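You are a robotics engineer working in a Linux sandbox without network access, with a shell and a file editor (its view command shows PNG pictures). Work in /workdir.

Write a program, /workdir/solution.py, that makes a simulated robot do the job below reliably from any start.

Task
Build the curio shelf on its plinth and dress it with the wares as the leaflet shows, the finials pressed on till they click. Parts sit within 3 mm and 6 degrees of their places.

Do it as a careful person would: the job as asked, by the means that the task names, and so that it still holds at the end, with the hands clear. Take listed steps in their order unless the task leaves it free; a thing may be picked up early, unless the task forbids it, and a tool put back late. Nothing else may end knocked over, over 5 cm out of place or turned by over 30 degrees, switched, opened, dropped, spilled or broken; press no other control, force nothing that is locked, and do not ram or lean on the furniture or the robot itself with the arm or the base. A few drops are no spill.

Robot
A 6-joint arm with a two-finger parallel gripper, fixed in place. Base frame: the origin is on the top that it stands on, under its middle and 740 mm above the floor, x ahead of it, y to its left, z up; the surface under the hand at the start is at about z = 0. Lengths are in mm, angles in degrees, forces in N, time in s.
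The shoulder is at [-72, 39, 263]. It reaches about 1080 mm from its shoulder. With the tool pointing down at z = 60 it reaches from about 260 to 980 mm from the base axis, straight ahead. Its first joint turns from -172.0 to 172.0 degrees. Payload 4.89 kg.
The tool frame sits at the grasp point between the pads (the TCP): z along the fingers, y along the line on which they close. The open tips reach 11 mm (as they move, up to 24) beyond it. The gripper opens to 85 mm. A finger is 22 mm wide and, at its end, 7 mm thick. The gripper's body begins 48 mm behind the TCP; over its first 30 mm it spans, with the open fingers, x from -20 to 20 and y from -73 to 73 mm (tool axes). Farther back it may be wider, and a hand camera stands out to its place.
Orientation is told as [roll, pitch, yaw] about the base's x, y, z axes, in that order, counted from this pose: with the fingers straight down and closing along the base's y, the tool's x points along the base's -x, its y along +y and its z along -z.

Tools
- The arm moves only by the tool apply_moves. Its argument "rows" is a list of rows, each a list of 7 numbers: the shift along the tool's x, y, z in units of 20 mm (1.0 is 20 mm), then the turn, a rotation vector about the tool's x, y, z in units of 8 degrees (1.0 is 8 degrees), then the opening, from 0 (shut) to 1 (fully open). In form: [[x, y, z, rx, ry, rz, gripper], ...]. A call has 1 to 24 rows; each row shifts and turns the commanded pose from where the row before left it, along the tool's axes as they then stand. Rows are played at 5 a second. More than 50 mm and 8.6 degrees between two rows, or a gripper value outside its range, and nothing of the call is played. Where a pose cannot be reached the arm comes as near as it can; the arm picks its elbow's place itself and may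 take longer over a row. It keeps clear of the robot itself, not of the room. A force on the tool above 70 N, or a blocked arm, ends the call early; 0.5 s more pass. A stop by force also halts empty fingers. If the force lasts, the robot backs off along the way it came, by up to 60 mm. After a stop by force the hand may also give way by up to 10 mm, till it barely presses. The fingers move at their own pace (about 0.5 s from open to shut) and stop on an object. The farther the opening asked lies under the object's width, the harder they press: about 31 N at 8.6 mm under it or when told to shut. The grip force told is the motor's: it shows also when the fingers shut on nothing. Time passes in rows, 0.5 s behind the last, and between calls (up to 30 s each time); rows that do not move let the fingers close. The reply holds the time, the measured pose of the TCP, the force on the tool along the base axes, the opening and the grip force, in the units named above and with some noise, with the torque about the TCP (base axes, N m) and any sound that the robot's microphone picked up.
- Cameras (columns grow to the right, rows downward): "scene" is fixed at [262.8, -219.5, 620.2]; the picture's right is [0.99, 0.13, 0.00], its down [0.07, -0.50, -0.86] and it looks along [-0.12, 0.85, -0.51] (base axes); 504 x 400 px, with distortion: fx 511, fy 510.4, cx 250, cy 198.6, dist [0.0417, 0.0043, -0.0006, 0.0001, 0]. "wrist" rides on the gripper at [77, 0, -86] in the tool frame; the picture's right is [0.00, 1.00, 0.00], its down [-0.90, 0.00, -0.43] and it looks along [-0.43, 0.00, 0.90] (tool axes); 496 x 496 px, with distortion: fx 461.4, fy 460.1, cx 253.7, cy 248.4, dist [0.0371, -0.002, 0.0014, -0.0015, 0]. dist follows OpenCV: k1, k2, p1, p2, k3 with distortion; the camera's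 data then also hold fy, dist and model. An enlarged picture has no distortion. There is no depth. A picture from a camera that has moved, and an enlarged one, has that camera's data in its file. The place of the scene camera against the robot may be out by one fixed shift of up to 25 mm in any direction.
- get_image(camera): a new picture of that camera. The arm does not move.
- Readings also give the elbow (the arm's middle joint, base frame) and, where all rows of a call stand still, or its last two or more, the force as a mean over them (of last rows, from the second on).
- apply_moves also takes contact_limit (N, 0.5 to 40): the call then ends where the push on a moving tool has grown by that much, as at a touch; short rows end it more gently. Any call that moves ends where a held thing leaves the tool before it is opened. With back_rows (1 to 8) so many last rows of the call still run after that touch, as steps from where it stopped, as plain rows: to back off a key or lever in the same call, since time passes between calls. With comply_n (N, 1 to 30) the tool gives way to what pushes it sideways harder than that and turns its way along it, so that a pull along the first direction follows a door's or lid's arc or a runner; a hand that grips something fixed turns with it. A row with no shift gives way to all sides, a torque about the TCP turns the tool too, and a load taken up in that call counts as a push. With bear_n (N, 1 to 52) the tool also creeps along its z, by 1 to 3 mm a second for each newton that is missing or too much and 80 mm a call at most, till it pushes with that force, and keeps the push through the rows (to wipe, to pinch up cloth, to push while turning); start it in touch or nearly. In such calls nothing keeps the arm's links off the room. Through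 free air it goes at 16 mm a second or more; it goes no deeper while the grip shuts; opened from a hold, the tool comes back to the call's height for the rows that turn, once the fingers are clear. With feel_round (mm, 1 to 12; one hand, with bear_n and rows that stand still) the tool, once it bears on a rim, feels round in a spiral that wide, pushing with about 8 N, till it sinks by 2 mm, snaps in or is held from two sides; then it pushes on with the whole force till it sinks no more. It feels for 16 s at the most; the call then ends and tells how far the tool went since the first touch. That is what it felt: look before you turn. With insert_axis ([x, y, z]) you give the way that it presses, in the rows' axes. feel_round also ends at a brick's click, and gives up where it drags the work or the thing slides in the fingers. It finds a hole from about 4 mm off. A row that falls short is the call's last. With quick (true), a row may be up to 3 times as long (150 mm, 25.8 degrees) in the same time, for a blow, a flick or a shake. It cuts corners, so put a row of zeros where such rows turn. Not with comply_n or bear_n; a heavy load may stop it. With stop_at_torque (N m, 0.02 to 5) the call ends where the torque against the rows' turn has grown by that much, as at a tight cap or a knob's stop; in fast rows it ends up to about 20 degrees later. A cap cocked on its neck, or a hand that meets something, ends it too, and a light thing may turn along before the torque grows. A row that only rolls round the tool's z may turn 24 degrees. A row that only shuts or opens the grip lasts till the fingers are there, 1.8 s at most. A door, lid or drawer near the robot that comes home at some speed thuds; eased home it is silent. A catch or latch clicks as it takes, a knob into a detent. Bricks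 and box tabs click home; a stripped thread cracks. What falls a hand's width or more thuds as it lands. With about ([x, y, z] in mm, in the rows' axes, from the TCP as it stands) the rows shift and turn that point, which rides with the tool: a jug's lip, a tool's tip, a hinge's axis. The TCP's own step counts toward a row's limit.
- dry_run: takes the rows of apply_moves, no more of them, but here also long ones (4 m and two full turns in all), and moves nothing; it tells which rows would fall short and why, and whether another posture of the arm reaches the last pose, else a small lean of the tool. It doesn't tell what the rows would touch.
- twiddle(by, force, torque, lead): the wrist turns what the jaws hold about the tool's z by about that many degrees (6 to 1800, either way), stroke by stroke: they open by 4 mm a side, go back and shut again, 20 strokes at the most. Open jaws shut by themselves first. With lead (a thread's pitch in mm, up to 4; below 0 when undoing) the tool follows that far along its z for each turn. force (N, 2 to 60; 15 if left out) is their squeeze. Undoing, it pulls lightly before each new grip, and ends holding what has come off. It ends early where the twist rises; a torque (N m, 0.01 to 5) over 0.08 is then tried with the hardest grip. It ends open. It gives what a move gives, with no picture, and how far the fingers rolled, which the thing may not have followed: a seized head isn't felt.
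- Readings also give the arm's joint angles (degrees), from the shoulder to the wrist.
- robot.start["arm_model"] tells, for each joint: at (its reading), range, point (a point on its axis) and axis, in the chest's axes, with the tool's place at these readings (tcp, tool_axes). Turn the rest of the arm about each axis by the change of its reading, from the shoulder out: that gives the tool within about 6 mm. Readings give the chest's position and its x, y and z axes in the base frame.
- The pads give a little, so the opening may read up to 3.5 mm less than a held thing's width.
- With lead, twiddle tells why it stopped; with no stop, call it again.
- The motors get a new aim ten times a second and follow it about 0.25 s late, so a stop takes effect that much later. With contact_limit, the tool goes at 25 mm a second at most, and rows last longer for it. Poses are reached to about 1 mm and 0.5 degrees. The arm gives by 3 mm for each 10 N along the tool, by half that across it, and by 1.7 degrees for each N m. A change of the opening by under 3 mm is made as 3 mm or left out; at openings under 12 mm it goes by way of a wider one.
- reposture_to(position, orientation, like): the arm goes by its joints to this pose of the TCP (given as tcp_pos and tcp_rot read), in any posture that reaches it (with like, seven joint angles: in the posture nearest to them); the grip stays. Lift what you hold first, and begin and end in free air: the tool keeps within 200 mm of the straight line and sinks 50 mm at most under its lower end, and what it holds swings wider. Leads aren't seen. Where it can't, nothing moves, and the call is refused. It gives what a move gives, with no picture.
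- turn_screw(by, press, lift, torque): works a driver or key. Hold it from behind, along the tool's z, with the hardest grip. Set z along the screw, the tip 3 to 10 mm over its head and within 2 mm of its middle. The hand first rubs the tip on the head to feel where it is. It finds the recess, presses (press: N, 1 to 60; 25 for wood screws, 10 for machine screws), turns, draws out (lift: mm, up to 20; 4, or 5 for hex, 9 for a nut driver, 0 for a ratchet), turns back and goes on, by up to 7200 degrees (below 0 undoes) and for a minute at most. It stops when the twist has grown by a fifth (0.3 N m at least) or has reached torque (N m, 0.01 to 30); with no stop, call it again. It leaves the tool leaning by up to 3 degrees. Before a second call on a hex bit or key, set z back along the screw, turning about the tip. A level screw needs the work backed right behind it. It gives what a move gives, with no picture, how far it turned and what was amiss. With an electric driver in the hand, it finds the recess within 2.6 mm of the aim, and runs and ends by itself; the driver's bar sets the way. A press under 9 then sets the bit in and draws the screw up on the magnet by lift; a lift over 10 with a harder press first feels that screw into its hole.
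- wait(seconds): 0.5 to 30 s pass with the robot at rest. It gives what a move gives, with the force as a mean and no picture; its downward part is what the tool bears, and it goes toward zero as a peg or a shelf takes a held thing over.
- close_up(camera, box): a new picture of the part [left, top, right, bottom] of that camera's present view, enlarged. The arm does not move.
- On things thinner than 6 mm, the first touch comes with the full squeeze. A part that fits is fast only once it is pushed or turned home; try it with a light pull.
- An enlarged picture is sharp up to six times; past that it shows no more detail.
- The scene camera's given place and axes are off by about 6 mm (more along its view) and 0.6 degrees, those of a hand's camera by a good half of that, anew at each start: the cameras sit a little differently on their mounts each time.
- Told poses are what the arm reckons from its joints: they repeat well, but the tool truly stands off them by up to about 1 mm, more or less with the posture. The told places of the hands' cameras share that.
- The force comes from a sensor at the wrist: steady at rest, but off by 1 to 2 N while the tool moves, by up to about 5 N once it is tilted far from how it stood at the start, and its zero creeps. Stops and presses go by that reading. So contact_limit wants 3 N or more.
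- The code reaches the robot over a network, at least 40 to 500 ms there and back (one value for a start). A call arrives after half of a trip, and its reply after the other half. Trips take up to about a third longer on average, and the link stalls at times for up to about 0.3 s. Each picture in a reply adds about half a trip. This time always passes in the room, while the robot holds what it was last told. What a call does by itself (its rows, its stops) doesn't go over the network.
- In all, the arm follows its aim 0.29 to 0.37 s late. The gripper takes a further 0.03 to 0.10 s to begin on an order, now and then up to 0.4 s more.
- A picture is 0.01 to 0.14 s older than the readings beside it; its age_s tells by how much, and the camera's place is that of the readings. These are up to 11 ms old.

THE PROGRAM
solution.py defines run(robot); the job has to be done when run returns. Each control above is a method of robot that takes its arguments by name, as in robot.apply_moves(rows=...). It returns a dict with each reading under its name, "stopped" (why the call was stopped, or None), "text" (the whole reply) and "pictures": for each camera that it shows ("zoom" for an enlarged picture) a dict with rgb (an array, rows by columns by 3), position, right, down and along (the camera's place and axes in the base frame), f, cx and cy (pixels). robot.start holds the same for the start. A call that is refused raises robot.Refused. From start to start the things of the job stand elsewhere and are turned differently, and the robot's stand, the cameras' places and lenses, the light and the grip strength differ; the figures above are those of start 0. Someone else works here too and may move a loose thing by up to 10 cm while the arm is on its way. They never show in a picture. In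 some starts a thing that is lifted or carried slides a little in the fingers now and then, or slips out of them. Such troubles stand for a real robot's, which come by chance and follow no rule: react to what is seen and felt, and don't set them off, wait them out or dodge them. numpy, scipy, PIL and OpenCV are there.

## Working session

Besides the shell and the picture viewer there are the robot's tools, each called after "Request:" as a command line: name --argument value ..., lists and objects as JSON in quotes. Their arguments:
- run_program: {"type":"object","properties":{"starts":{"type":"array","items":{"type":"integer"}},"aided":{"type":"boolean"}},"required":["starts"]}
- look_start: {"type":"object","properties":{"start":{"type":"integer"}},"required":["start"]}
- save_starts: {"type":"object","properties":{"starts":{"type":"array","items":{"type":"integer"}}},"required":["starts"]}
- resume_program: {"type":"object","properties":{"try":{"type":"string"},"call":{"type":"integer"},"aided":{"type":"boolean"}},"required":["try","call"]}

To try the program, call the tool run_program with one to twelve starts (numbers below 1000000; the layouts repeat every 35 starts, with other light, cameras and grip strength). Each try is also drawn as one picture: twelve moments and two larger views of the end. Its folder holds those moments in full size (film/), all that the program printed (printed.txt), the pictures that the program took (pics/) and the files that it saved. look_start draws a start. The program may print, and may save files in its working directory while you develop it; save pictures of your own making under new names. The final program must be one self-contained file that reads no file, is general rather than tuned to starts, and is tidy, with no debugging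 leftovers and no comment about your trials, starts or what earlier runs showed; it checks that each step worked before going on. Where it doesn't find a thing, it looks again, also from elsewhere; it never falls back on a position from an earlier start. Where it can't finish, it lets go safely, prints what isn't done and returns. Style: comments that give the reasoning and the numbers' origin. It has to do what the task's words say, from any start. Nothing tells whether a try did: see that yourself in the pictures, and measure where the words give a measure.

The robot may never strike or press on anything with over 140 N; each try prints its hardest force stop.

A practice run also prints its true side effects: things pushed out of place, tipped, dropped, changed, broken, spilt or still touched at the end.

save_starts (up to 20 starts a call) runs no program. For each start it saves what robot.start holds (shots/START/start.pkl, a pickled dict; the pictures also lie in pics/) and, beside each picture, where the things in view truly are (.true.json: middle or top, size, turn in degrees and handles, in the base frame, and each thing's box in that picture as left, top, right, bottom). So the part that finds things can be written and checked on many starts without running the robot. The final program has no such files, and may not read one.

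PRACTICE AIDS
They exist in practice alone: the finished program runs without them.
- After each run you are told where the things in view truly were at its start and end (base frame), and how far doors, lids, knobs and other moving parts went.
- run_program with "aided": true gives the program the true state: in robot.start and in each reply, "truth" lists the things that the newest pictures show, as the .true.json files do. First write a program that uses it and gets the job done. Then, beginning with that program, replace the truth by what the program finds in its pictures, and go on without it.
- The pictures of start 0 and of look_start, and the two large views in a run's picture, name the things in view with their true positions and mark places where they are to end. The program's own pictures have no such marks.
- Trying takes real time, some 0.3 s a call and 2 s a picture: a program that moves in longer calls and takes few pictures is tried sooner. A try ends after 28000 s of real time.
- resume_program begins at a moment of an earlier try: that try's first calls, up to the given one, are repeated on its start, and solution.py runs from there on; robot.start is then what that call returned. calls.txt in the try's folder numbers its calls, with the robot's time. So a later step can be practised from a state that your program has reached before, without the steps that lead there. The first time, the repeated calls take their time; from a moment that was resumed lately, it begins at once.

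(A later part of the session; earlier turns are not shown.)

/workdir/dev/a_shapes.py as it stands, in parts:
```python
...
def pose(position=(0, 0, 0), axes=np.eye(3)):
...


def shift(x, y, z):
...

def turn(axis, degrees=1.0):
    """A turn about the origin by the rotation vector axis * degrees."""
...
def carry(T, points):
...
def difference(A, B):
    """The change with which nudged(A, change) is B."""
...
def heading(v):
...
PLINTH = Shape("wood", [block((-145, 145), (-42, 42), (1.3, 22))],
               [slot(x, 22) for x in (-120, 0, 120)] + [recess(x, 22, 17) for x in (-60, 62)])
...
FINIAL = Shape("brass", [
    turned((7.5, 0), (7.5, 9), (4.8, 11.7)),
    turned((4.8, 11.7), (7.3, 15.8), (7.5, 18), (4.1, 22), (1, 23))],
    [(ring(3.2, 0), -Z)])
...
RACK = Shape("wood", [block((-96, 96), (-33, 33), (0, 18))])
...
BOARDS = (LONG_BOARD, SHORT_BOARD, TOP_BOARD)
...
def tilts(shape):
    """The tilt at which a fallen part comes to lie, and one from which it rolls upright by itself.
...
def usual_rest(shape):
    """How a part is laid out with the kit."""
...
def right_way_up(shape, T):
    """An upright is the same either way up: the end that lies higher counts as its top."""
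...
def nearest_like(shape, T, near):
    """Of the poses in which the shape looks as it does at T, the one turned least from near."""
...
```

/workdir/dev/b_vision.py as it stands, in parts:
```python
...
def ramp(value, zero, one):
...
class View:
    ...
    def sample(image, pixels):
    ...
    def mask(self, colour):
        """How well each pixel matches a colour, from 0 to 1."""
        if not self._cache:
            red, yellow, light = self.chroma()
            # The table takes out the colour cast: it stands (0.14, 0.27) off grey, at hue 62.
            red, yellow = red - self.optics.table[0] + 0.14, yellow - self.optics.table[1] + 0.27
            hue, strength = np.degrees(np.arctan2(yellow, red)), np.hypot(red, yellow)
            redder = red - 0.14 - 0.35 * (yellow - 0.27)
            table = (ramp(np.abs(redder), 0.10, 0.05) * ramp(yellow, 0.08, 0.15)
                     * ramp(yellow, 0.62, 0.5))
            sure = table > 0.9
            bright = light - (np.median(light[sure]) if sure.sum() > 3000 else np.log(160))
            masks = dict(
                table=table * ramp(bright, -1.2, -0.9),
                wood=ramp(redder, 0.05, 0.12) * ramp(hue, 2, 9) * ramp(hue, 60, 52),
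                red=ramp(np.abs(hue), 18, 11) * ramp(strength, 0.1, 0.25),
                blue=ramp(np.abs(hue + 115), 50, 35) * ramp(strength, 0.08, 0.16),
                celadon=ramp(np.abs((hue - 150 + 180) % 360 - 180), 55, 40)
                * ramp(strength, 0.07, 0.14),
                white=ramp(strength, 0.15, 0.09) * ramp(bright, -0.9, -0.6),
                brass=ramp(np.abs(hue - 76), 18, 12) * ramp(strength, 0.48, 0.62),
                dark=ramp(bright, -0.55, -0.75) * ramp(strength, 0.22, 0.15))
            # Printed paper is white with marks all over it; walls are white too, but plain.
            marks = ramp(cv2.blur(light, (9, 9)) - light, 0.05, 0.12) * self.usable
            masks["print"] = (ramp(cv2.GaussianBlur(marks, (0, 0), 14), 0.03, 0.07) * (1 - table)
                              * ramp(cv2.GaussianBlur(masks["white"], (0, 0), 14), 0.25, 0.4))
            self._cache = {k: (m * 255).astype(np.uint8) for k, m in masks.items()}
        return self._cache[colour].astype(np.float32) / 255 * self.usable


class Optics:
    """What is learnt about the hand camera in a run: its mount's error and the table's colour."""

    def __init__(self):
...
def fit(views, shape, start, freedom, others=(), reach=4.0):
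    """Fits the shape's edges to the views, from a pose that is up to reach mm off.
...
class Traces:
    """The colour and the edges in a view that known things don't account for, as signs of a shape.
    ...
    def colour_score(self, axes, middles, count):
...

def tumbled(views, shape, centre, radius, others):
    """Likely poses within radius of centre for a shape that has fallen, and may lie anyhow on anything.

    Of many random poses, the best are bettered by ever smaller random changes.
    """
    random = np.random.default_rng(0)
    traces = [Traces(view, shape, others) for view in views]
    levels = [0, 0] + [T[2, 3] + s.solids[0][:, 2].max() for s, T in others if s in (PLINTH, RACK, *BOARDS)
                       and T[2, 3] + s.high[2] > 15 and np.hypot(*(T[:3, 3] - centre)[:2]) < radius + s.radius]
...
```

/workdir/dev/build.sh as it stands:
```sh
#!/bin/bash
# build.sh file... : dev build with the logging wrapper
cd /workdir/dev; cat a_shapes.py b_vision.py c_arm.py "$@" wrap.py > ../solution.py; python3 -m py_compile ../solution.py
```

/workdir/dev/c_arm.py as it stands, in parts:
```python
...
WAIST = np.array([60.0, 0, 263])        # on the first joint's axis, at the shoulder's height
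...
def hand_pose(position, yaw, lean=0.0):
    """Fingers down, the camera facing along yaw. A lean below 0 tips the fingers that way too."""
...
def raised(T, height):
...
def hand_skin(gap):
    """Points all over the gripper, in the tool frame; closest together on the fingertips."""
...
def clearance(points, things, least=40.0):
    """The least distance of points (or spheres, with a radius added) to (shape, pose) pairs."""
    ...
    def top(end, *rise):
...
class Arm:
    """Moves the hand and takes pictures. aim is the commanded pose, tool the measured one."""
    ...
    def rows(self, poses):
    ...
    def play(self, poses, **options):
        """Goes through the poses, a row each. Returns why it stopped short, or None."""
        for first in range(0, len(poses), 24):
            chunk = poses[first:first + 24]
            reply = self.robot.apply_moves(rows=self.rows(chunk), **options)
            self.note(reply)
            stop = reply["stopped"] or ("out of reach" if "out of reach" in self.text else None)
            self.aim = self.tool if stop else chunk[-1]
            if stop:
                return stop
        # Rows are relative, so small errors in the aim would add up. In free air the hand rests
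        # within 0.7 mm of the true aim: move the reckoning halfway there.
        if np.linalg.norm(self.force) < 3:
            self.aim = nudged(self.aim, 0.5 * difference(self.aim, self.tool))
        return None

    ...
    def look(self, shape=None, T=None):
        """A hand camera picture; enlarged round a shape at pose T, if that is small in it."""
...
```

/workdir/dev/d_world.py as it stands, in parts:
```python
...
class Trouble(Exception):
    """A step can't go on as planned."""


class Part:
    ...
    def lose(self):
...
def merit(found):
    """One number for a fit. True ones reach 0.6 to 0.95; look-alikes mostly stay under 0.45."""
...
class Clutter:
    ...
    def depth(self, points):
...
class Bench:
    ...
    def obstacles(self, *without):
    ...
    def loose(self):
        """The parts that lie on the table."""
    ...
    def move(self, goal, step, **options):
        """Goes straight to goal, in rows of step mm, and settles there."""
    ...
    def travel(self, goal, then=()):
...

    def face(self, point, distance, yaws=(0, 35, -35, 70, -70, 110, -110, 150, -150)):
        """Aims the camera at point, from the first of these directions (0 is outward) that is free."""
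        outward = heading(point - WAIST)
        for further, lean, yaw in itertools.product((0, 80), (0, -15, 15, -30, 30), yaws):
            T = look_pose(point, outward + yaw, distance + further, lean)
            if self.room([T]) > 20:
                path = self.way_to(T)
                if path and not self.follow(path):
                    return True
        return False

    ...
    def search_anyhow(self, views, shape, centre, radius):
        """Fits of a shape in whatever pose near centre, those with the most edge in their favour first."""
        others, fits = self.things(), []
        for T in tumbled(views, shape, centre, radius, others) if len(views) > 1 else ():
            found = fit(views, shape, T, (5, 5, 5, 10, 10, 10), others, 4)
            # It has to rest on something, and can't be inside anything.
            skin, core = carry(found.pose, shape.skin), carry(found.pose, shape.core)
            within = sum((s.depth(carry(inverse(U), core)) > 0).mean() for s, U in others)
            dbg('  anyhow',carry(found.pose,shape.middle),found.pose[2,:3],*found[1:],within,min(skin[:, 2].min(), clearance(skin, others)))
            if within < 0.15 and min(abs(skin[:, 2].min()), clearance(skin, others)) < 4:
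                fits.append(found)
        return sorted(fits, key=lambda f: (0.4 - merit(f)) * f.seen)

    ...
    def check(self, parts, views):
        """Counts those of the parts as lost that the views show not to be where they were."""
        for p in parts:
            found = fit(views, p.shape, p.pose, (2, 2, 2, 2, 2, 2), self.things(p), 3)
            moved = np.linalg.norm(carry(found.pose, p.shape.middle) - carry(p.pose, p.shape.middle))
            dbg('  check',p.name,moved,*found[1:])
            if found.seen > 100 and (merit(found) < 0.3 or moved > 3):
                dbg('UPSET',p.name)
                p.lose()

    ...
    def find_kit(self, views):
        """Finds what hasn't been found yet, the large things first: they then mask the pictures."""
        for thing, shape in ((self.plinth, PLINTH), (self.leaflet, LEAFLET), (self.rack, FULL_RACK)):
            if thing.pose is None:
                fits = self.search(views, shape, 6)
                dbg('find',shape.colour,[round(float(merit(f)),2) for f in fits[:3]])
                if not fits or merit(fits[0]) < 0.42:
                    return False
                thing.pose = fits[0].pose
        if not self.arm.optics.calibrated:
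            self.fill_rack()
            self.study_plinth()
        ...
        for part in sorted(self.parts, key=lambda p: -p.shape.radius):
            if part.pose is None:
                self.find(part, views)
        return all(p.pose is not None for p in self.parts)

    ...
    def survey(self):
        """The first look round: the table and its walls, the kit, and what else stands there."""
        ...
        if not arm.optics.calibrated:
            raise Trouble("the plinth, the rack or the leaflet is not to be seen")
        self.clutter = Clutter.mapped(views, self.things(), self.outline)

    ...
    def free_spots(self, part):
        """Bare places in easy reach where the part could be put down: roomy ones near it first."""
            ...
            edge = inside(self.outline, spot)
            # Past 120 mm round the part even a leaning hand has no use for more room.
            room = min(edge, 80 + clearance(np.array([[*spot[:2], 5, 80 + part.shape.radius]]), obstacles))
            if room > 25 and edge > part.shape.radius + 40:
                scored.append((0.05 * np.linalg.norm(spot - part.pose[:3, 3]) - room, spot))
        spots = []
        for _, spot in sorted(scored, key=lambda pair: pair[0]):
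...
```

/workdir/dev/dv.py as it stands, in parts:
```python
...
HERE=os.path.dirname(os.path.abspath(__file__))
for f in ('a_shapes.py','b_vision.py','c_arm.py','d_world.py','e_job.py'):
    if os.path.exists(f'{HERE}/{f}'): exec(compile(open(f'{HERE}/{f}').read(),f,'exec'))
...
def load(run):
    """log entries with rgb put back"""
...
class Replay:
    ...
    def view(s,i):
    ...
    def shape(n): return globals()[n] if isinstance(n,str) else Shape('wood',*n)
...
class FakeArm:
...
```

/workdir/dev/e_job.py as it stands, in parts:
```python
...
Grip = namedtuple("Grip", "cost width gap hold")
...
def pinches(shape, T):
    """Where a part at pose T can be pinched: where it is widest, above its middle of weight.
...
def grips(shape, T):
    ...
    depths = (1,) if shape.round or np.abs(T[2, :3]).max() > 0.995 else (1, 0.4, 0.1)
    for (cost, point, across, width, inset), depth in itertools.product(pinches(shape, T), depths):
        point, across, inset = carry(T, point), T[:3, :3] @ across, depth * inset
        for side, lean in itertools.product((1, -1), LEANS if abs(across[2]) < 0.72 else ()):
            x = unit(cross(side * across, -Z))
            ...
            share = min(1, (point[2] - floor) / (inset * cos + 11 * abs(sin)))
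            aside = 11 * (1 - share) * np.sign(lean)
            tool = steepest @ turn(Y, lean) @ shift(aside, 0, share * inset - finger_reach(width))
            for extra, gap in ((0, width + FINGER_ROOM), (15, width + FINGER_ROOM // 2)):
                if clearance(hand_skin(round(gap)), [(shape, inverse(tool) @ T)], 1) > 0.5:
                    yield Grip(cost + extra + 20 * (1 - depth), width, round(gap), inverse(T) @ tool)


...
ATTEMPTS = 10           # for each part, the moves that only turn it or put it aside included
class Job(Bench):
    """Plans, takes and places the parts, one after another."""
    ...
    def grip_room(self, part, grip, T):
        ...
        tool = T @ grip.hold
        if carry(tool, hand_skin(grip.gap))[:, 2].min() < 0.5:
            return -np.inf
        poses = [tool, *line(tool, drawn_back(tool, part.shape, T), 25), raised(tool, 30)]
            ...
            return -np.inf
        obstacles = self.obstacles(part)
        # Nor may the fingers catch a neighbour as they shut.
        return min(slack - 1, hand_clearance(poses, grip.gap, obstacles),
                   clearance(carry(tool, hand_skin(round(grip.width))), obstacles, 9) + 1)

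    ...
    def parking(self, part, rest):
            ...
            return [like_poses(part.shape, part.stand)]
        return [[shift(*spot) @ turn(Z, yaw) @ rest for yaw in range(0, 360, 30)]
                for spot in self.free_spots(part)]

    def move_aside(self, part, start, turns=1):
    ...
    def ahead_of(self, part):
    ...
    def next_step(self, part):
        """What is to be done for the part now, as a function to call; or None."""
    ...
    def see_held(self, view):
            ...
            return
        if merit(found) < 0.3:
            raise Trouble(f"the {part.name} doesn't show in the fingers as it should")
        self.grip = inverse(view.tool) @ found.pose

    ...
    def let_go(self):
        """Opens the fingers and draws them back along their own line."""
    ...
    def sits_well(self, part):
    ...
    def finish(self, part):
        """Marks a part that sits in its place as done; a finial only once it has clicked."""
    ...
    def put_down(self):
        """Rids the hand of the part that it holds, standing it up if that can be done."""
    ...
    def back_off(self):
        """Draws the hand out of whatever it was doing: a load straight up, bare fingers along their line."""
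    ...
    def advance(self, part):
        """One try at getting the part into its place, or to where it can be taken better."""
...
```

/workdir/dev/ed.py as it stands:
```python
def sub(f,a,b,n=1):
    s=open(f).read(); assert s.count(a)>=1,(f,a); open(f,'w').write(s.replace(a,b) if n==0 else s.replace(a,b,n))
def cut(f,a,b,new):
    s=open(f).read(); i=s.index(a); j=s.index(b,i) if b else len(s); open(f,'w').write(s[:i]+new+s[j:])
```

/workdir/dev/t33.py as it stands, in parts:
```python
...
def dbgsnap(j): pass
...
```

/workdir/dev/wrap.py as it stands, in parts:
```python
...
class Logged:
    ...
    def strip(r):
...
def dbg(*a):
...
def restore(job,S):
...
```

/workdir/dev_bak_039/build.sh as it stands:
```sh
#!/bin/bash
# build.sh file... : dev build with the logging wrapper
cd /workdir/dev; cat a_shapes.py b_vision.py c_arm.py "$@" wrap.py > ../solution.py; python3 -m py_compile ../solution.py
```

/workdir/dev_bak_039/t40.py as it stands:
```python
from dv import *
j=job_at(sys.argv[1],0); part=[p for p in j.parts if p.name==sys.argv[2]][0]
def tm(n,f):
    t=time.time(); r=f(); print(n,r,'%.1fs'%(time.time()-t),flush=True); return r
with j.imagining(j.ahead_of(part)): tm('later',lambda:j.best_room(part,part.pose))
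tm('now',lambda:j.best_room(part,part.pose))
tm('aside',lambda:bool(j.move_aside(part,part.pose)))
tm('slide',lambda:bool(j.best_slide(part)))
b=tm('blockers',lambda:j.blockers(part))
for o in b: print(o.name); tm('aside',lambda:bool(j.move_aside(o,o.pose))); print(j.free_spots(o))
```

```bash
cd /workdir/dev; cat t46.py t47.py t40.py t33.py; grep -n "near\|close\|FOUND\|TROUBLE\|DROP" ../runs/040_start18/trace.txt | cut -c1-160 | tail -22; grep -n "near\|close\|FOUND\|TROUBLE\|DROP" ../runs/040_start21/trace.txt | cut -c1-160| head -22
```

```text
from dv import *
# t46.py run:call[:snap] ... : views before the call, with all known things drawn
ims=[]
for a in sys.argv[1:]:
    run,call=a.split(':')[:2]; call=int(call); R=Replay(run); SS=pickle.load(open(R.d+'/snaps.pkl','rb')); S=next((S for S in SS if S['call']>=call),SS[-1]); j=Job(FakeArm()); restore(j,S)
    c=[i for i,(n,k,r) in enumerate(R.L) if n in('get_image','close_up') and i<=call][-4:]
    ims.append(np.hstack([cv2.resize(overlay(R.view(i),j.things(),1),(450,450)) for i in c]))
cv2.imwrite('../v/a.png',np.vstack(ims))
from dv import *
import glob
ims=[]; rows=[]
for run in ['040_start17','033_start14','033_start12','033_start9','033_start8','033_start11','033_start15','032_start10','032_start3']:
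    R=Replay(run)
    F=[f for f in R.F if f['shape']=='WHITE_CUP']; calls=sorted({f['call'] for f in F}); out=[]
    for c in calls[:14]:
        f=R.fits(c); f=[x for x in f if x['name']=='WHITE_CUP'][0]; v=f['views'][0]
        if len(f['views'])>1: continue
        px=v.project(carry(f['T'],WHITE_CUP.core))[0]; ok=v.sample(v.usable,px)>.99
        if ok.sum()<20: continue
        red,yel,light=v.chroma(); red=red-v.optics.table[0]+.14; yel=yel-v.optics.table[1]+.27
        sure=v.mask('table')>.9; b=light-(np.median(light[sure]) if sure.sum()>3000 else np.log(160))
        r,y,bb=(v.sample(a,px)[ok] for a in (red,yel,b)); fill=colour_fill([v],WHITE_CUP,f['T'],f['others'])
        out.append((fill,c,np.percentile(r,[10,50,90]),np.percentile(y,[10,50,90]),np.percentile(bb,[10,50,90]),v))
    out.sort(key=lambda o:o[0])
    for o in out[:2]: print(run,'%.2f'%o[0],*o[1:5])
    if out: ims.append(cv2.resize(out[0][5].rgb[...,::-1],(300,300)))
cv2.imwrite('../v/a.png',np.hstack(ims[:5]))
from dv import *
j=job_at(sys.argv[1],int(sys.argv[3]) if len(sys.argv)>3 else -1); part=[p for p in j.parts if p.name==sys.argv[2]][0]
def tm(n,f):
    t=time.time(); r=f(); print(n,r,'%.1fs'%(time.time()-t),flush=True); return r
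with j.imagining(j.ahead_of(part)): tm('later',lambda:j.best_room(part,part.pose))
tm('now',lambda:j.best_room(part,part.pose))
tm('aside',lambda:bool(j.move_aside(part,part.pose)))
tm('slide',lambda:bool(j.best_slide(part)))
b=tm('blockers',lambda:j.blockers(part))
for o in b: print(o.name); tm('aside',lambda:bool(j.move_aside(o,o.pose))); print(j.free_spots(o))
"""offline: play the plan through without the robot"""
from dv import *
def dbg(*a): pass
def dbgsnap(j): pass
def simulate(j):
    out=[]
    def bring(part,grip,goal,put):
        home=put==j.put_home
        if not home: out.append('%s aside(r%.0f,lean%.0f)'%(part.name,np.hypot(*(part.pose[:3,3]-WAIST)[:2]),lean_of(part.pose@grip.hold)))
        part.pose=goal; part.done=home
    def slide(part,T,by): out.append('%s slide%.0f(r%.0f,lean%.0f)'%(part.name,np.linalg.norm(by),np.hypot(*(part.pose[:3,3]-WAIST)[:2]),lean_of(T))); part.pose=shift(*by)@part.pose
    j.bring,j.slide=bring,slide; j.look_round=lambda p:None; j.back_off=lambda:None
    def fa(p): raise Trouble(p.name+' UNSEEN')
    j.find_again=fa
    import io
    global ATTEMPTS; ATTEMPTS=4
    try:
        with contextlib.redirect_stdout(io.StringIO()): j.build()
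    except Trouble as t: out.append('FAIL '+str(t))
    return out
if __name__=='__main__':
  for run in sys.argv[1:]:
    j=job_at(run,0); t=time.time(); out=simulate(j)
    print(run,'%.0fs'%(time.time()-t),out,flush=True)
128:[267] FOUND red cup [  85.45 -458.78   31.99] [ 0. -0.  1.] 0.97
184:[343] DROP (test) tall upright [ 400.44 -264.93  148.52]
185:[343] TROUBLE test drop tall upright
186:[356] near tall upright [ 400.42 -264.92  193.52] 4
198:[422] near tall upright [389.13 -96.4   45.  ] 4
207:[434] close tall upright [ 352.36 -112.47    8.18] 4
216:[448] near tall upright [262.2  -14.94  45.03] 4
225:[460] near tall upright [384.71  47.3   45.01] 4
234:[472] near tall upright [ 400.42 -264.92  193.52] 4
243:[539] near tall upright [389.31 -96.03  45.  ] 4
252:[551] near tall upright [384.85  72.81  45.  ] 4
261:[563] close tall upright [301.21 -14.57  38.53] 4
270:[575] near tall upright [384.86  57.46  45.  ] 4
279:[575] TROUBLE the tall upright is not to be seen
280:[576] TROUBLE the tall upright is not to be seen
281:[577] TROUBLE the tall upright is not to be seen
282:[578] TROUBLE the tall upright is not to be seen
283:[579] TROUBLE the tall upright is not to be seen
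284:[580] TROUBLE the tall upright is not to be seen
285:[581] TROUBLE the tall upright is not to be seen
286:[582] TROUBLE the tall upright is not to be seen
287:[583] TROUBLE the tall upright is not to be seen
6:[47] find top board [646. -55.] 0.86 close [646.11 -55.15  -0.11] 131.94 0.96 0.96049154 1094.64
7:[50] find long board [ 752. -278.] 0.84 close [ 751.88 -278.49   -0.05] -41.70 0.89 0.97014546 1003.21
8:[53] find short board [ 913. -248.] 0.92 close [ 912.71 -248.48    0.04] 123.75 0.84 0.96427137 865.35
9:[56] find teapot [ 671. -367.] 0.67 close [ 670.12 -366.14   -0.14] -109.41 0.92 0.98372704 490.80
10:[59] find vase [476. -86.] 0.62 close [476.41 -84.23   0.1 ] -2.91 0.80 0.9706848 200.00
11:[62] find red cup [309. -26.] 0.65 close [308.23 -26.08   0.09] 2.45 0.92 0.9388776 313.98
12:[65] find white cup [311. 110.] 0.90 close [310.72 110.72   0.34] 0.23 0.84 0.99731994 313.94
13:[68] find blue cup [ 609. -224.] 0.66 close [ 609.73 -223.25    0.05] -0.71 0.99 0.91639477 314.17
14:[71] find lid [ 771. -475.] 0.77 close [ 772.59 -476.11   -0.  ] 3.50 0.93 1.0 140.50
15:[74] find left finial [ 535. -450.] 0.77 close [ 537.89 -429.52    7.47] -103.42 0.91 0.9844612 104.16
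16:[77] find right finial [ 509. -131.] 0.67 close [ 509.1  -130.45    7.46] 57.24 1.00 0.9994651 73.80
23:[91] DROP (test) left medium upright [ 274.85 -238.33  122.08]
24:[91] TROUBLE test drop left medium upright
25:[104] near left medium upright [ 274.54 -238.29  152.08] 4
29:[116] close left medium upright [ 268.97 -220.67   25.55] 4
32:[116] FOUND left medium upright [ 268.89 -220.88   27.07] [-1. -0.  0.] 0.86
81:[190] DROP (test) tallest upright [446.41 113.52 172.49]
82:[190] TROUBLE test drop tallest upright
83:[203] near tallest upright [446.4  113.62 227.49] 4
98:[267] near tallest upright [300.25 211.43  55.08] 4
107:[279] close tallest upright [147.65 263.23  29.06] 4
214:[390] close tallest upright [128.22 245.34  25.42] 4
```

```bash
cd /workdir/dev; cat > p1.py <<'EOF'
from ed import *
# 1. tumbled: keep out of clutter, keep several places alive, and stay above the table
cut('b_vision.py','def tumbled(',None,'''def tumbled(views, shape, centre, radius, others, clutter):
    """Likely poses within radius of centre for a shape that has fallen, and may lie anyhow on anything.

    Of many random poses, the best are bettered by ever smaller random changes.
    """
    random = np.random.default_rng(0)
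    traces = [Traces(view, shape, others) for view in views]
    levels = [0, 0] + [T[2, 3] + s.solids[0][:, 2].max() for s, T in others if s in (PLINTH, RACK, *BOARDS)
                       and T[2, 3] + s.high[2] > 15 and np.hypot(*(T[:3, 3] - centre)[:2]) < radius + s.radius]
    hull = (shape.corners - shape.middle)[ConvexHull(shape.corners).vertices]
    # Half of them lie as a part can on a level top.
    stances = Rotation.from_rotvec(np.outer(random.choice([0, tilts(shape)[0]], 1500), Y), degrees=True)
    spins = Rotation.from_rotvec(np.outer(random.uniform(0, 360, 1500), Z), degrees=True)
    turns = np.vstack([(spins * stances).as_matrix(), Rotation.from_quat(random.normal(size=(1500, 4))).as_matrix()])
    heights = -(turns[:, 2] @ hull.T).min(1)

    def best(count, axes, middles, scores):
        """The best so many. Each better one in the same 30 mm cell counts against a pose."""
        order = np.argsort(-scores)
        cells = np.unique((middles[order, :2] // 30) @ (1, 1000), return_inverse=True)[1]
        rivals = np.cumsum(cells[:, None] == np.arange(cells.max() + 1), axis=0)[np.arange(len(cells)), cells]
        order = order[np.argsort(rivals > count // 6, kind="stable")[:count]]
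        return axes[order], middles[order]

    def scores(axes, middles, spread):
        sunk = np.maximum(-(axes[:, 2] @ hull.T).min(1) - middles[:, 2] - spread, 0)
        return sum(t.score(axes, middles, spread) for t in traces) - 20 * sunk

    batches = []
    for _ in range(12):
        pick = random.integers(len(turns), size=40000)
        middles = np.column_stack([centre[:2] + random.uniform(-radius, radius, (len(pick), 2)),
                                   heights[pick] + random.choice(levels, len(pick))])
        # Colour is quick to judge, and rules out most. A little noise keeps a choice among equals.
        rough = sum(t.colour_score(turns[pick], middles, 8) for t in traces) / len(traces)
        rough += random.normal(0, 0.1, len(pick)) - 0.5 * (clutter.depth(middles * (1, 1, 0)) >= 0)
        axes, middles = best(4000, turns[pick], middles, rough)
        batches.append(best(40, axes, middles, scores(axes, middles, 3)))
    axes, middles = map(np.concatenate, zip(*batches))
    for size, count in zip(np.geomspace(5, 0.8, 18), np.geomspace(480, 60, 18).astype(int)):
        changes = random.normal(0, size, (len(axes), 16, 6)) * random.uniform(0, 1.5, (len(axes), 16, 1))
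        changes[:, 0] = 0
        turned_by = Rotation.from_rotvec(changes[..., 3:].reshape(-1, 3) * 1.3 / shape.radius).as_matrix()
        axes, middles = turned_by @ np.repeat(axes, 16, 0), (middles[:, None] + changes[..., :3]).reshape(-1, 3)
        score = scores(axes, middles, 0.8 + 0.45 * size)
        heirs = np.arange(0, len(score), 16) + score.reshape(-1, 16).argmax(1)
        axes, middles = best(count, axes[heirs], middles[heirs], score[heirs])
    poses = []
    for T in (right_way_up(shape, pose(m, R) @ shift(*-shape.middle)) for R, m in zip(axes, middles)):
        if all(np.linalg.norm(difference(U, nearest_like(shape, T, U)) / (1, 1, 1, 3, 3, 3)) > 5 for U in poses):
            poses.append(T)
    return poses[:10]


''')
sub('d_world.py','tumbled(views, shape, centre, radius, others) if','tumbled(views, shape, centre, radius, others, self.clutter[0][0]) if')
EOF
python3 p1.py
cat > t48.py <<'EOF'
from dv import *
import re
# t48.py run:call ... : repeat the far search offline
for a in sys.argv[1:]:
    run,call=a.split(':'); call=int(call); R=Replay(run); SS=pickle.load(open(R.d+'/snaps.pkl','rb'))
    S=[S for S in SS if S['call']<=call][-1]; j=Job(FakeArm()); restore(j,S)
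    line=[l for l in open(R.d+'/trace.txt') if l.startswith('[%d] near'%call)][0]
    name=line[line.index('near')+5:line.index('[',3)].strip(); spot=np.array(line[line.index('[',3)+1:line.rindex(']')].split(),float)
    p=[p for p in j.parts if p.name==name][0]; p.pose=None; j.held=None
    V=[R.view(i) for i,(n,k,r) in enumerate(R.L) if n=='get_image' and i<=call and i>call-20][-4:]
    print(a,name,spot); t=time.time(); F=j.search_anyhow(V,p.shape,spot,170); print('%.1fs'%(time.time()-t),[(carry(f.pose,p.shape.middle).round(),round(merit(f),2)) for f in F[:3]])
EOF
OMP_NUM_THREADS=1 python3 t48.py 040_start18:356 040_start21:203 040_start21:104 2>&1 | cut -c1-200
```

```text
040_start18:356 tall upright [ 400.42 -264.92  193.52]
  anyhow [ 398.76 -265.8    63.48] [-0.  0.  1.] 0.82 0.9975421 1821.11 0.01 -7.14
  anyhow [ 359.78 -123.79    9.21] [ 1.   -0.08  0.05] 0.32 0.68850505 2769.88 0.00 -0.47
  anyhow [ 365.5  -121.86    8.76] [0.99 0.1  0.04] 0.38 0.72686297 2766.45 0.00 -1.14
  anyhow [ 355.16 -106.08   10.82] [-0.99 -0.12  0.08] 0.41 0.6577217 2678.59 0.00 -1.07
  anyhow [ 353.29 -115.07   12.34] [-0.99 -0.14  0.08] 0.41 0.6447121 2498.31 0.00 -0.35
  anyhow [ 359.28 -122.46   20.25] [0.97 0.01 0.26] 0.39 0.6667541 2718.91 0.00 2.86
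  anyhow [ 352.49 -107.2     8.29] [1.   0.07 0.05] 0.42 0.6266806 2519.22 0.00 -1.27
  anyhow [ 353.89 -111.7    11.68] [-1.   -0.04  0.07] 0.42 0.66357565 2709.89 0.00 2.29
  anyhow [ 353.66 -117.01   17.38] [-0.98 -0.18  0.01] 0.43 0.66666293 2713.38 0.00 6.82
  anyhow [ 365.58 -113.      8.06] [1.   0.04 0.03] 0.39 0.6949678 2628.23 0.00 0.58
5.7s [(array([ 399., -266.,   63.]), np.float64(0.82)), (array([ 354., -112.,   12.]), np.float64(0.37)), (array([ 365., -122.,    9.]), np.float64(0.36))]
040_start21:203 tallest upright [446.4  113.62 227.49]
  anyhow [415.06 151.91  80.93] [ 0. -0.  1.] 0.84 0.9848948 1317.90 0.00 0.35
  anyhow [305.37 219.45  48.62] [0.03 0.01 1.  ] 0.34 0.72669876 1963.96 0.00 -14.10
  anyhow [290.33 203.3   69.97] [0.  0.1 1. ] 0.31 0.619639 2042.94 0.00 6.40
  anyhow [304.64 215.29  62.23] [-0.   -0.02  1.  ] 0.30 0.63922274 2013.66 0.00 -0.51
  anyhow [301.9  213.82  61.88] [-0.01  0.02  1.  ] 0.32 0.65961534 2017.83 0.00 -0.86
  anyhow [291.41 203.18  62.65] [0.02 0.04 1.  ] 0.29 0.6500037 2045.04 0.00 -0.48
  anyhow [415.18 152.2   80.95] [ 0.   -0.01  1.  ] 0.85 0.984879 1309.99 0.00 0.28
  anyhow [289.46 203.62  64.83] [-0.02  0.01  1.  ] 0.32 0.6323497 1993.04 0.00 2.27
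  anyhow [414.84 151.73  80.96] [0. 0. 1.] 0.83 0.9853902 1337.00 0.00 0.34
  anyhow [298.53 212.74  64.  ] [-0.02 -0.14  0.99] 0.33 0.64161855 1921.55 0.00 0.24
5.8s [(array([415., 152.,  81.]), np.float64(0.85)), (array([415., 152.,  81.]), np.float64(0.84)), (array([415., 152.,  81.]), np.float64(0.83))]
040_start21:104 left medium upright [ 274.54 -238.29  152.08]
  anyhow [ 268.99 -220.67   25.58] [1.   0.01 0.  ] 0.90 1.0 1839.14 0.00 -1.67
  anyhow [ 268.98 -220.67   25.6 ] [-1.    0.01 -0.  ] 0.89 1.0 1850.12 0.01 -1.69
  anyhow [ 268.07 -208.86   47.58] [0.49 0.02 0.87] 0.33 0.99167037 1562.76 0.00 -2.42
  anyhow [ 261.93 -207.62   40.41] [0.42 0.65 0.63] 0.22 0.9515704 1522.04 0.04 -6.41
  anyhow [ 261.66 -206.19   40.35] [-0.41 -0.53  0.74] 0.26 0.96274745 1655.82 0.06 -5.14
  anyhow [ 272.57 -220.28   31.56] [ 0.96 -0.18  0.2 ] 0.44 0.9999583 1997.33 0.00 -1.58
  anyhow [ 270.25 -224.31   36.87] [-0.65  0.57  0.51] 0.34 0.9939787 1779.13 0.10 -9.78
  anyhow [ 272.65 -230.43   58.69] [-0.11  0.29  0.95] 0.33 0.99190575 1443.53 0.00 -2.50
  anyhow [ 261.36 -241.57   39.73] [-0.28 -0.02  0.96] 0.31 0.9934466 1230.64 0.11 -10.19
  anyhow [ 266.91 -244.46   39.85] [-0.08  0.92  0.39] 0.32 0.9626823 1438.99 0.10 -10.27
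5.2s [(array([ 269., -221.,   26.]), np.float64(0.9)), (array([ 269., -221.,   26.]), np.float64(0.89)), (array([ 273., -220.,   32.]), np.float64(0.44))]
```

```bash
cd /workdir/dev; grep -n '"dark"\|mask(' a_shapes.py b_vision.py c_arm.py d_world.py e_job.py | cut -c1-170; grep -n "TROUBLE\|DROP\|FOUND" ../runs/040_start22/trace.txt | cut -c1-160 | uniq -f1 | tail -12; grep -n "TROUBLE\|DROP\|FOUND" ../runs/040_start17/trace.txt | cut -c1-160 | uniq -f1| tail -12; cat t30.py; sed -n '/^def colour_fill/,/^def fit/p' b_vision.py
```

```text
b_vision.py:102:    def mask(self, colour):
b_vision.py:205:        table, inset = view.mask("table"), np.maximum(2 * self.scale, 2)[:, None] * self.normals
b_vision.py:290:        right += view.sample(view.mask(shape.colour), pixels) @ seen
b_vision.py:399:    masks = [np.array([v.mask(shape.colour), v.mask("table"), v.usable]) * v.apart_from(others)
b_vision.py:454:        own, table, new = view.mask(shape.colour), view.mask("table"), view.apart_from(others)
c_arm.py:10:STAND = Shape("dark", [block((-180, 180), (-200, 200), (0, 125))])     # with the 20 mm it keeps off
d_world.py:45:SHEET = Shape("dark", [block((-1300, 1300), (-1300, 1300), (-100, 0))])
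d_world.py:89:        table = cls.level(views, [v.mask("table") for v in views], 0) > 0.6
d_world.py:99:        table = [v.mask("table") * u for v, u in zip(views, unknown)]
d_world.py:118:    furniture = Shape("dark", [block((150, 600), (450 * way, 1500 * way), (0, 1500)) for way in (1, -1)])
d_world.py:420:            shown = [1 - v.sample(v.mask("wood"), v.project(points)[0]).mean() for v in views
69:[173] DROP (test) tallest upright [ 373.34 -477.97  171.82]
70:[173] TROUBLE test drop tallest upright
82:[198] FOUND tallest upright [ 384.01 -500.42   21.63] [ 0.99 -0.02  0.1 ] 0.93
93:[198] TROUBLE there is no way to take the tallest upright
123:[250] FOUND red cup [ 266.62 -528.46   31.28] [0. 0. 1.] 0.98
164:[293] DROP (test) long board [ 333.65 -881.31  118.95]
165:[293] TROUBLE test drop long board
174:[318] FOUND long board [ 333.45 -881.37    5.  ] [ 0. -0.  1.] 0.92
213:[368] DROP (test) tall upright [ 267.01 -496.58  101.8 ]
214:[368] TROUBLE test drop tall upright
226:[393] FOUND tall upright [ 267.3  -497.62  136.95] [0. 0. 1.] 0.91
251:[409] TROUBLE the white cup doesn't show in the fingers as it should
277:[459] DROP (test) white cup [ 486.89 -343.15  228.31]
278:[459] TROUBLE test drop white cup
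286:[484] FOUND white cup [ 465.42 -398.4    20.  ] [-0.05  0.81  0.59] 0.77
290:[484] TROUBLE there is no way to take the white cup
from dv import *
import sys,collections
j=job_at(sys.argv[1],int(sys.argv[2])); part=[p for p in j.parts if p.name==sys.argv[3]][0]
print(part.pose[:3,3],heading(part.pose[:3,0]),'leaflet',j.leaflet.pose[:3,3],heading(j.leaflet.pose[:3,0]),'outline',j.outline.round().tolist())
names=[p.name for p in [j.plinth,j.rack,j.leaflet]+j.parts if p.pose is not None and p is not part]+['stand']+['wall']*(len(j.fixed)-1)+['clutter']*3
obs=j.obstacles(part); rows=[]
for g in grips(part.shape,part.pose):
    tool=part.pose@g.hold
    poses=[tool,*line(tool,drawn_back(tool,part.shape,part.pose),25),raised(tool,30)]
    if any(arm_at(T)[1]<0 for T in poses): rows.append((-999,'reach',lean_of(tool),g)); continue
    r=[hand_clearance(poses,g.gap,[o]) for o in obs]; k=int(np.argmin(r))
    rows.append((r[k],names[k],lean_of(tool),g))
print(collections.Counter(r[1] for r in rows))
for r in sorted(rows,key=lambda r:-r[0])[:12]: print('%.1f'%r[0],r[1],'lean %.0f'%r[2],r[3].hold[:3,3],np.degrees(posture(part.pose@r[3].hold)[3:]).round(), 'tablez %.1f'%carry(part.pose@r[3].hold,hand_skin(r[3].gap))[:,2].min())
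def colour_fill(views, shape, T, others=()):
    """The share of the shape's body, as far as it is in sight, that has its colour."""
    right = total = 0.0
    points = carry(T, shape.core)
    for view in views:
        pixels = view.project(points)[0]
        seen = view.sample(view.usable, pixels)
        for other, U in others:
            seen *= ~other.hides(carry(inverse(U), points), carry(inverse(U), view.camera[:3, 3]), 0)
        right += view.sample(view.mask(shape.colour), pixels) @ seen
        total += seen.sum()
    return right / max(total, 1)


def fit(views, shape, start, freedom, others=(), reach=4.0):
```

```bash
cd /workdir/dev; cat > p2.py <<'EOF'
from ed import *
sub('b_vision.py','''                white=ramp(strength, 0.15, 0.09) * ramp(bright, -0.9, -0.6),
                brass=ramp(np.abs(hue - 76), 18, 12) * ramp(strength, 0.48, 0.62),
                dark=ramp(bright, -0.55, -0.75) * ramp(strength, 0.22, 0.15))
''','''                white=ramp(strength, 0.15, 0.09) * ramp(bright, -0.9, -0.6),
                grey=ramp(strength, 0.2, 0.12) * ramp(bright, -1.7, -1.35),
                brass=ramp(np.abs(hue - 76), 18, 12) * ramp(strength, 0.48, 0.62))
''')
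sub('b_vision.py','''        return self._cache[colour].astype(np.float32) / 255 * self.usable
''','''        return self._cache[colour].astype(np.float32) / 255 * self.usable

    def body(self, shape):
        """The pixels that may show a shape, in shade too: white glaze is dark grey there."""
        return self.mask("grey" if shape.colour == "white" else shape.colour)
''')
sub('b_vision.py','view.sample(view.mask(shape.colour), pixels) @ seen','view.sample(view.body(shape), pixels) @ seen')
sub('b_vision.py','own, table, new = view.mask(shape.colour),','own, table, new = view.body(shape),')
sub('e_job.py','''        if merit(found) < 0.3:
            raise Trouble(f"the {part.name} doesn't show in the fingers as it should")''','''        if found.support < 0.35:
            raise Trouble(f"the {part.name} doesn't show in the fingers as it should")''')
# check
sub('d_world.py','''            if found.seen > 100 and (merit(found) < 0.3 or moved > 3):''','''            # From this far, woodwork that hasn't moved scores 0.7 and more, and wares 0.6.
            if found.seen > 100 and (merit(found) < (0.55 if p.shape.colour == "wood" else 0.4) or moved > 4.5):''')
# free spots
sub('d_world.py','''            # Past 120 mm round the part even a leaning hand has no use for more room.
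            room = min(edge, 80 + clearance(np.array([[*spot[:2], 5, 80 + part.shape.radius]]), obstacles))
            if room > 25 and edge > part.shape.radius + 40:
''','''            # Past 120 mm round the part even a leaning hand has no use for more room.
            reach = 80 + part.shape.radius
            room = min(edge, reach + clearance(np.array([[*spot[:2], 5, reach]]), obstacles))
            if room > min(part.shape.radius, 30) + 20 and edge > part.shape.radius + 40:
''')
sub('e_job.py','''        return [[shift(*spot) @ turn(Z, yaw) @ rest for yaw in range(0, 360, 30)]
                for spot in self.free_spots(part)]
''','''        obstacles = self.obstacles(part)
        return [[T for T in (shift(*spot) @ turn(Z, yaw) @ rest for yaw in range(0, 360, 30))
                 if clearance(carry(T, part.shape.skin), obstacles) > 10] for spot in self.free_spots(part)]
''')
# grips beside the pads' middle
sub('e_job.py','''    for (cost, point, across, width, inset), depth in itertools.product(pinches(shape, T), depths):
        point, across, inset = carry(T, point), T[:3, :3] @ across, depth * inset
''','''    # A ware that has fallen may lie close to something; it can be taken off the pads' middle too.
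    asides = (0, 7, -7) if shape.round and abs(T[2, 2] - usual_rest(shape)[2, 2]) > 0.02 else (0,)
    for (cost, point, across, width, inset), depth, off in itertools.product(pinches(shape, T), depths, asides):
        point, across, inset = carry(T, point), T[:3, :3] @ across, depth * inset
''')
sub('e_job.py','''            aside = 11 * (1 - share) * np.sign(lean)
''','''            aside = np.clip(11 * (1 - share) * np.sign(lean) + off, -11, 11)
''')
sub('e_job.py','yield Grip(cost + extra + 20 * (1 - depth), width','yield Grip(cost + extra + 20 * (1 - depth) + 3 * abs(off), width')
sub('e_job.py','''        if carry(tool, hand_skin(grip.gap))[:, 2].min() < 0.5:
''','''        if min(carry(tool, hand_skin(round(gap)))[:, 2].min() for gap in (grip.gap, grip.width)) < 0.5:
''')
EOF
python3 p2.py; export OMP_NUM_THREADS=1; python3 t30.py 040_start17 -1 "white cup" | head -8; python3 t40.py 040_start17 "white cup" 2>&1 | cut -c1-200; python3 t40.py 040_start22 "tallest upright" 2>&1 | cut -c1-300
```

```text
[ 454.95 -402.56   11.69] 114.71804420260997 leaflet [ 495.17 -580.44    0.01] -89.80957386438689 outline [[-115.0, -1025.0], [680.0, -1025.0], [680.0, 90.0], [-115.0, 90.0]]
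Counter({'leaflet': 36, 'tall upright': 36, 'lower short upright': 22, 'rack': 22, 'wall': 10, 'reach': 6})
-2.6 leaflet lean 0 [ 0.14 -2.23 26.03] [-0. 90. 96.] tablez 5.2
-2.6 leaflet lean 0 [ 0.14 -2.23 26.03] [ -0.  90. -84.] tablez 5.2
-3.3 leaflet lean 0 [ 0.14 -2.23 26.03] [-0. 90. 96.] tablez 7.0
-3.3 leaflet lean 0 [ 0.14 -2.23 26.03] [ -0.  90. -84.] tablez 7.0
-3.5 rack lean 12 [-0.1   1.56 20.74] [  2. 102. -79.] tablez 3.3
-3.5 rack lean 12 [-0.1   1.56 20.74] [  2. 102. 101.] tablez 3.3
later 0 0.5s
now 0 0.5s
aside False 1.6s
slide False 0.0s
blockers () 2.8s
later 5 0.9s
now 5 0.8s
aside True 4.4s
slide False 0.0s
blockers (<dv.Part object at 0x7f52ae4ac590>,) 0.9s
top board
aside True 0.6s
[array([ 418.43, -647.4 ,    0.  ]), array([ 498.7 , -168.66,    0.  ]), array([ 141.61, -462.86,    0.  ]), array([ 145.29, -370.3 ,    0.  ]), array([ 287.65, -411.19,    0.  ])]
```

```bash
cd /workdir/dev; cat > p3.py <<'EOF'
from ed import *
sub('c_arm.py','''            reply = self.robot.apply_moves(rows=self.rows(chunk), **options)
''','''            try:
                reply = self.robot.apply_moves(rows=self.rows(chunk), **options)
            except self.robot.Refused as refusal:
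                return str(refusal)
''')
sub('d_world.py','''    """A step can't go on as planned."""
''','''    """A step can't go on as planned, but may be tried again."""


class DeadEnd(Exception):
    """The job can't be finished."""
''')
sub('d_world.py','''            raise Trouble("the plinth, the rack or the leaflet is not to be seen")''','''            raise DeadEnd("the plinth, the rack or the leaflet is not to be seen")''')
sub('d_world.py','''    def face(self, point, distance, yaws=(0, 35, -35, 70, -70, 110, -110, 150, -150)):
        """Aims the camera at point, from the first of these directions (0 is outward) that is free."""
        outward = heading(point - WAIST)
        for further, lean, yaw in itertools.product((0, 80), (0, -15, 15, -30, 30), yaws):
''','''    def face(self, point, distance, yaws=(0, 35, -35, 70, -70, 110, -110, 150, -150), leans=(0, -15, 15, -30, 30)):
        """Aims the camera at point, from the first of these directions (0 is outward) that is free."""
        outward = heading(point - WAIST)
        for further, lean, yaw in itertools.product((0, 80), leans, yaws):
''')
sub('d_world.py','''        for p in parts:
            found = fit(views, p.shape, p.pose, (2, 2, 2''','''        for p in (p for p in parts if not (p.done and p.shape is FINIAL)):      # those are fast
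            found = fit(views, p.shape, p.pose, (2, 2, 2''')
cut('e_job.py','''        if part.pose is None:
            raise Trouble(f"the {part.name} is not to be seen")''',None,'''        due = not self.ahead_of(part)
        if part.pose is None:
            if due:
                raise DeadEnd(f"the {part.name} is not to be seen")
        elif was_lost and due and self.sits_well(part):
            self.finish(part)
        elif step := self.next_step(part):
            step()
        elif due and was_lost:
            raise DeadEnd(f"there is no way to take the {part.name}")
        elif due:
            part.lose()
            raise Trouble(f"the {part.name} needs a closer look")

    def work_on(self, part, finished, attempts):
        """Tries so often at most to get on with the part, till finished() is true."""
        self.tried = []
        for _ in range(attempts):
            if finished():
                return
            dbgsnap(self)
            try:
                self.advance(part)
            except Trouble as trouble:
                dbg('TROUBLE',trouble)
                print(f"Trying again: {trouble}.")
                with contextlib.suppress(Trouble):
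                    self.back_off()

    def needs_help(self, part):
        """Whether something has to be done now for a part that is due later."""
        return self.held or (not part.searches if part.pose is None else self.next_step(part))

    def inspect_shelf(self):
        """Looks into the finished shelf from its front and its back."""
        middle = carry(self.plinth.pose, 110 * Z)
        front = heading(self.plinth.pose[:3, 1]) - heading(middle - WAIST)
        views = [self.arm.look() for yaw in (front, front + 180)
                 if self.face(middle, 400, yaw + np.array([0, 25, -25, 50, -50]), (-35, -20, 0))]
        dbg('inspect',len(views))
        self.check(self.parts, views)

    def build(self):
        # A part that has been upset is due again, so there may be more rounds than parts.
        for _ in range(len(self.parts) + 8):
            part = next((p for p in self.parts if not p.done), None)
            if part is None:
                return
            for later in self.loose():
                self.work_on(later, lambda: later is part or not self.needs_help(later), 5)
            self.work_on(part, lambda: part.done or self.ahead_of(part), ATTEMPTS)
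            if not (part.done or self.ahead_of(part)):
                raise DeadEnd(f"the {part.name} couldn't be put in its place")
            if all(p.done for p in self.parts):
                self.inspect_shelf()

    def withdraw(self):
        """Leaves the hand empty and high up."""
        with contextlib.suppress(Trouble):
            if self.held:
                self.put_down()
        with contextlib.suppress(Trouble):
            if self.held:       # for want of a better place, on whatever is under it
                self.move(raised(self.arm.aim, -self.arm.aim[2, 3]), 5, contact_limit=4)
                self.let_go()
        with contextlib.suppress(Trouble):
            self.travel(hand_pose(self.point(500, 430), self.bearing))


def run(robot):
    job = Job(Arm(robot))
    try:
        job.survey()
        job.build()
    except DeadEnd as reason:
        print(f"Stopping: {reason}.")
    job.withdraw()
    missing = [p.name for p in job.parts if not p.done]
    print(f"Not in place: {', '.join(missing)}." if missing else "The shelf is built and dressed.")
''')
EOF
python3 p3.py; cp -r /workdir/dev /workdir/dev_bak_041; ./build.sh d_world.py e_job.py
```

```text
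(no output)
```

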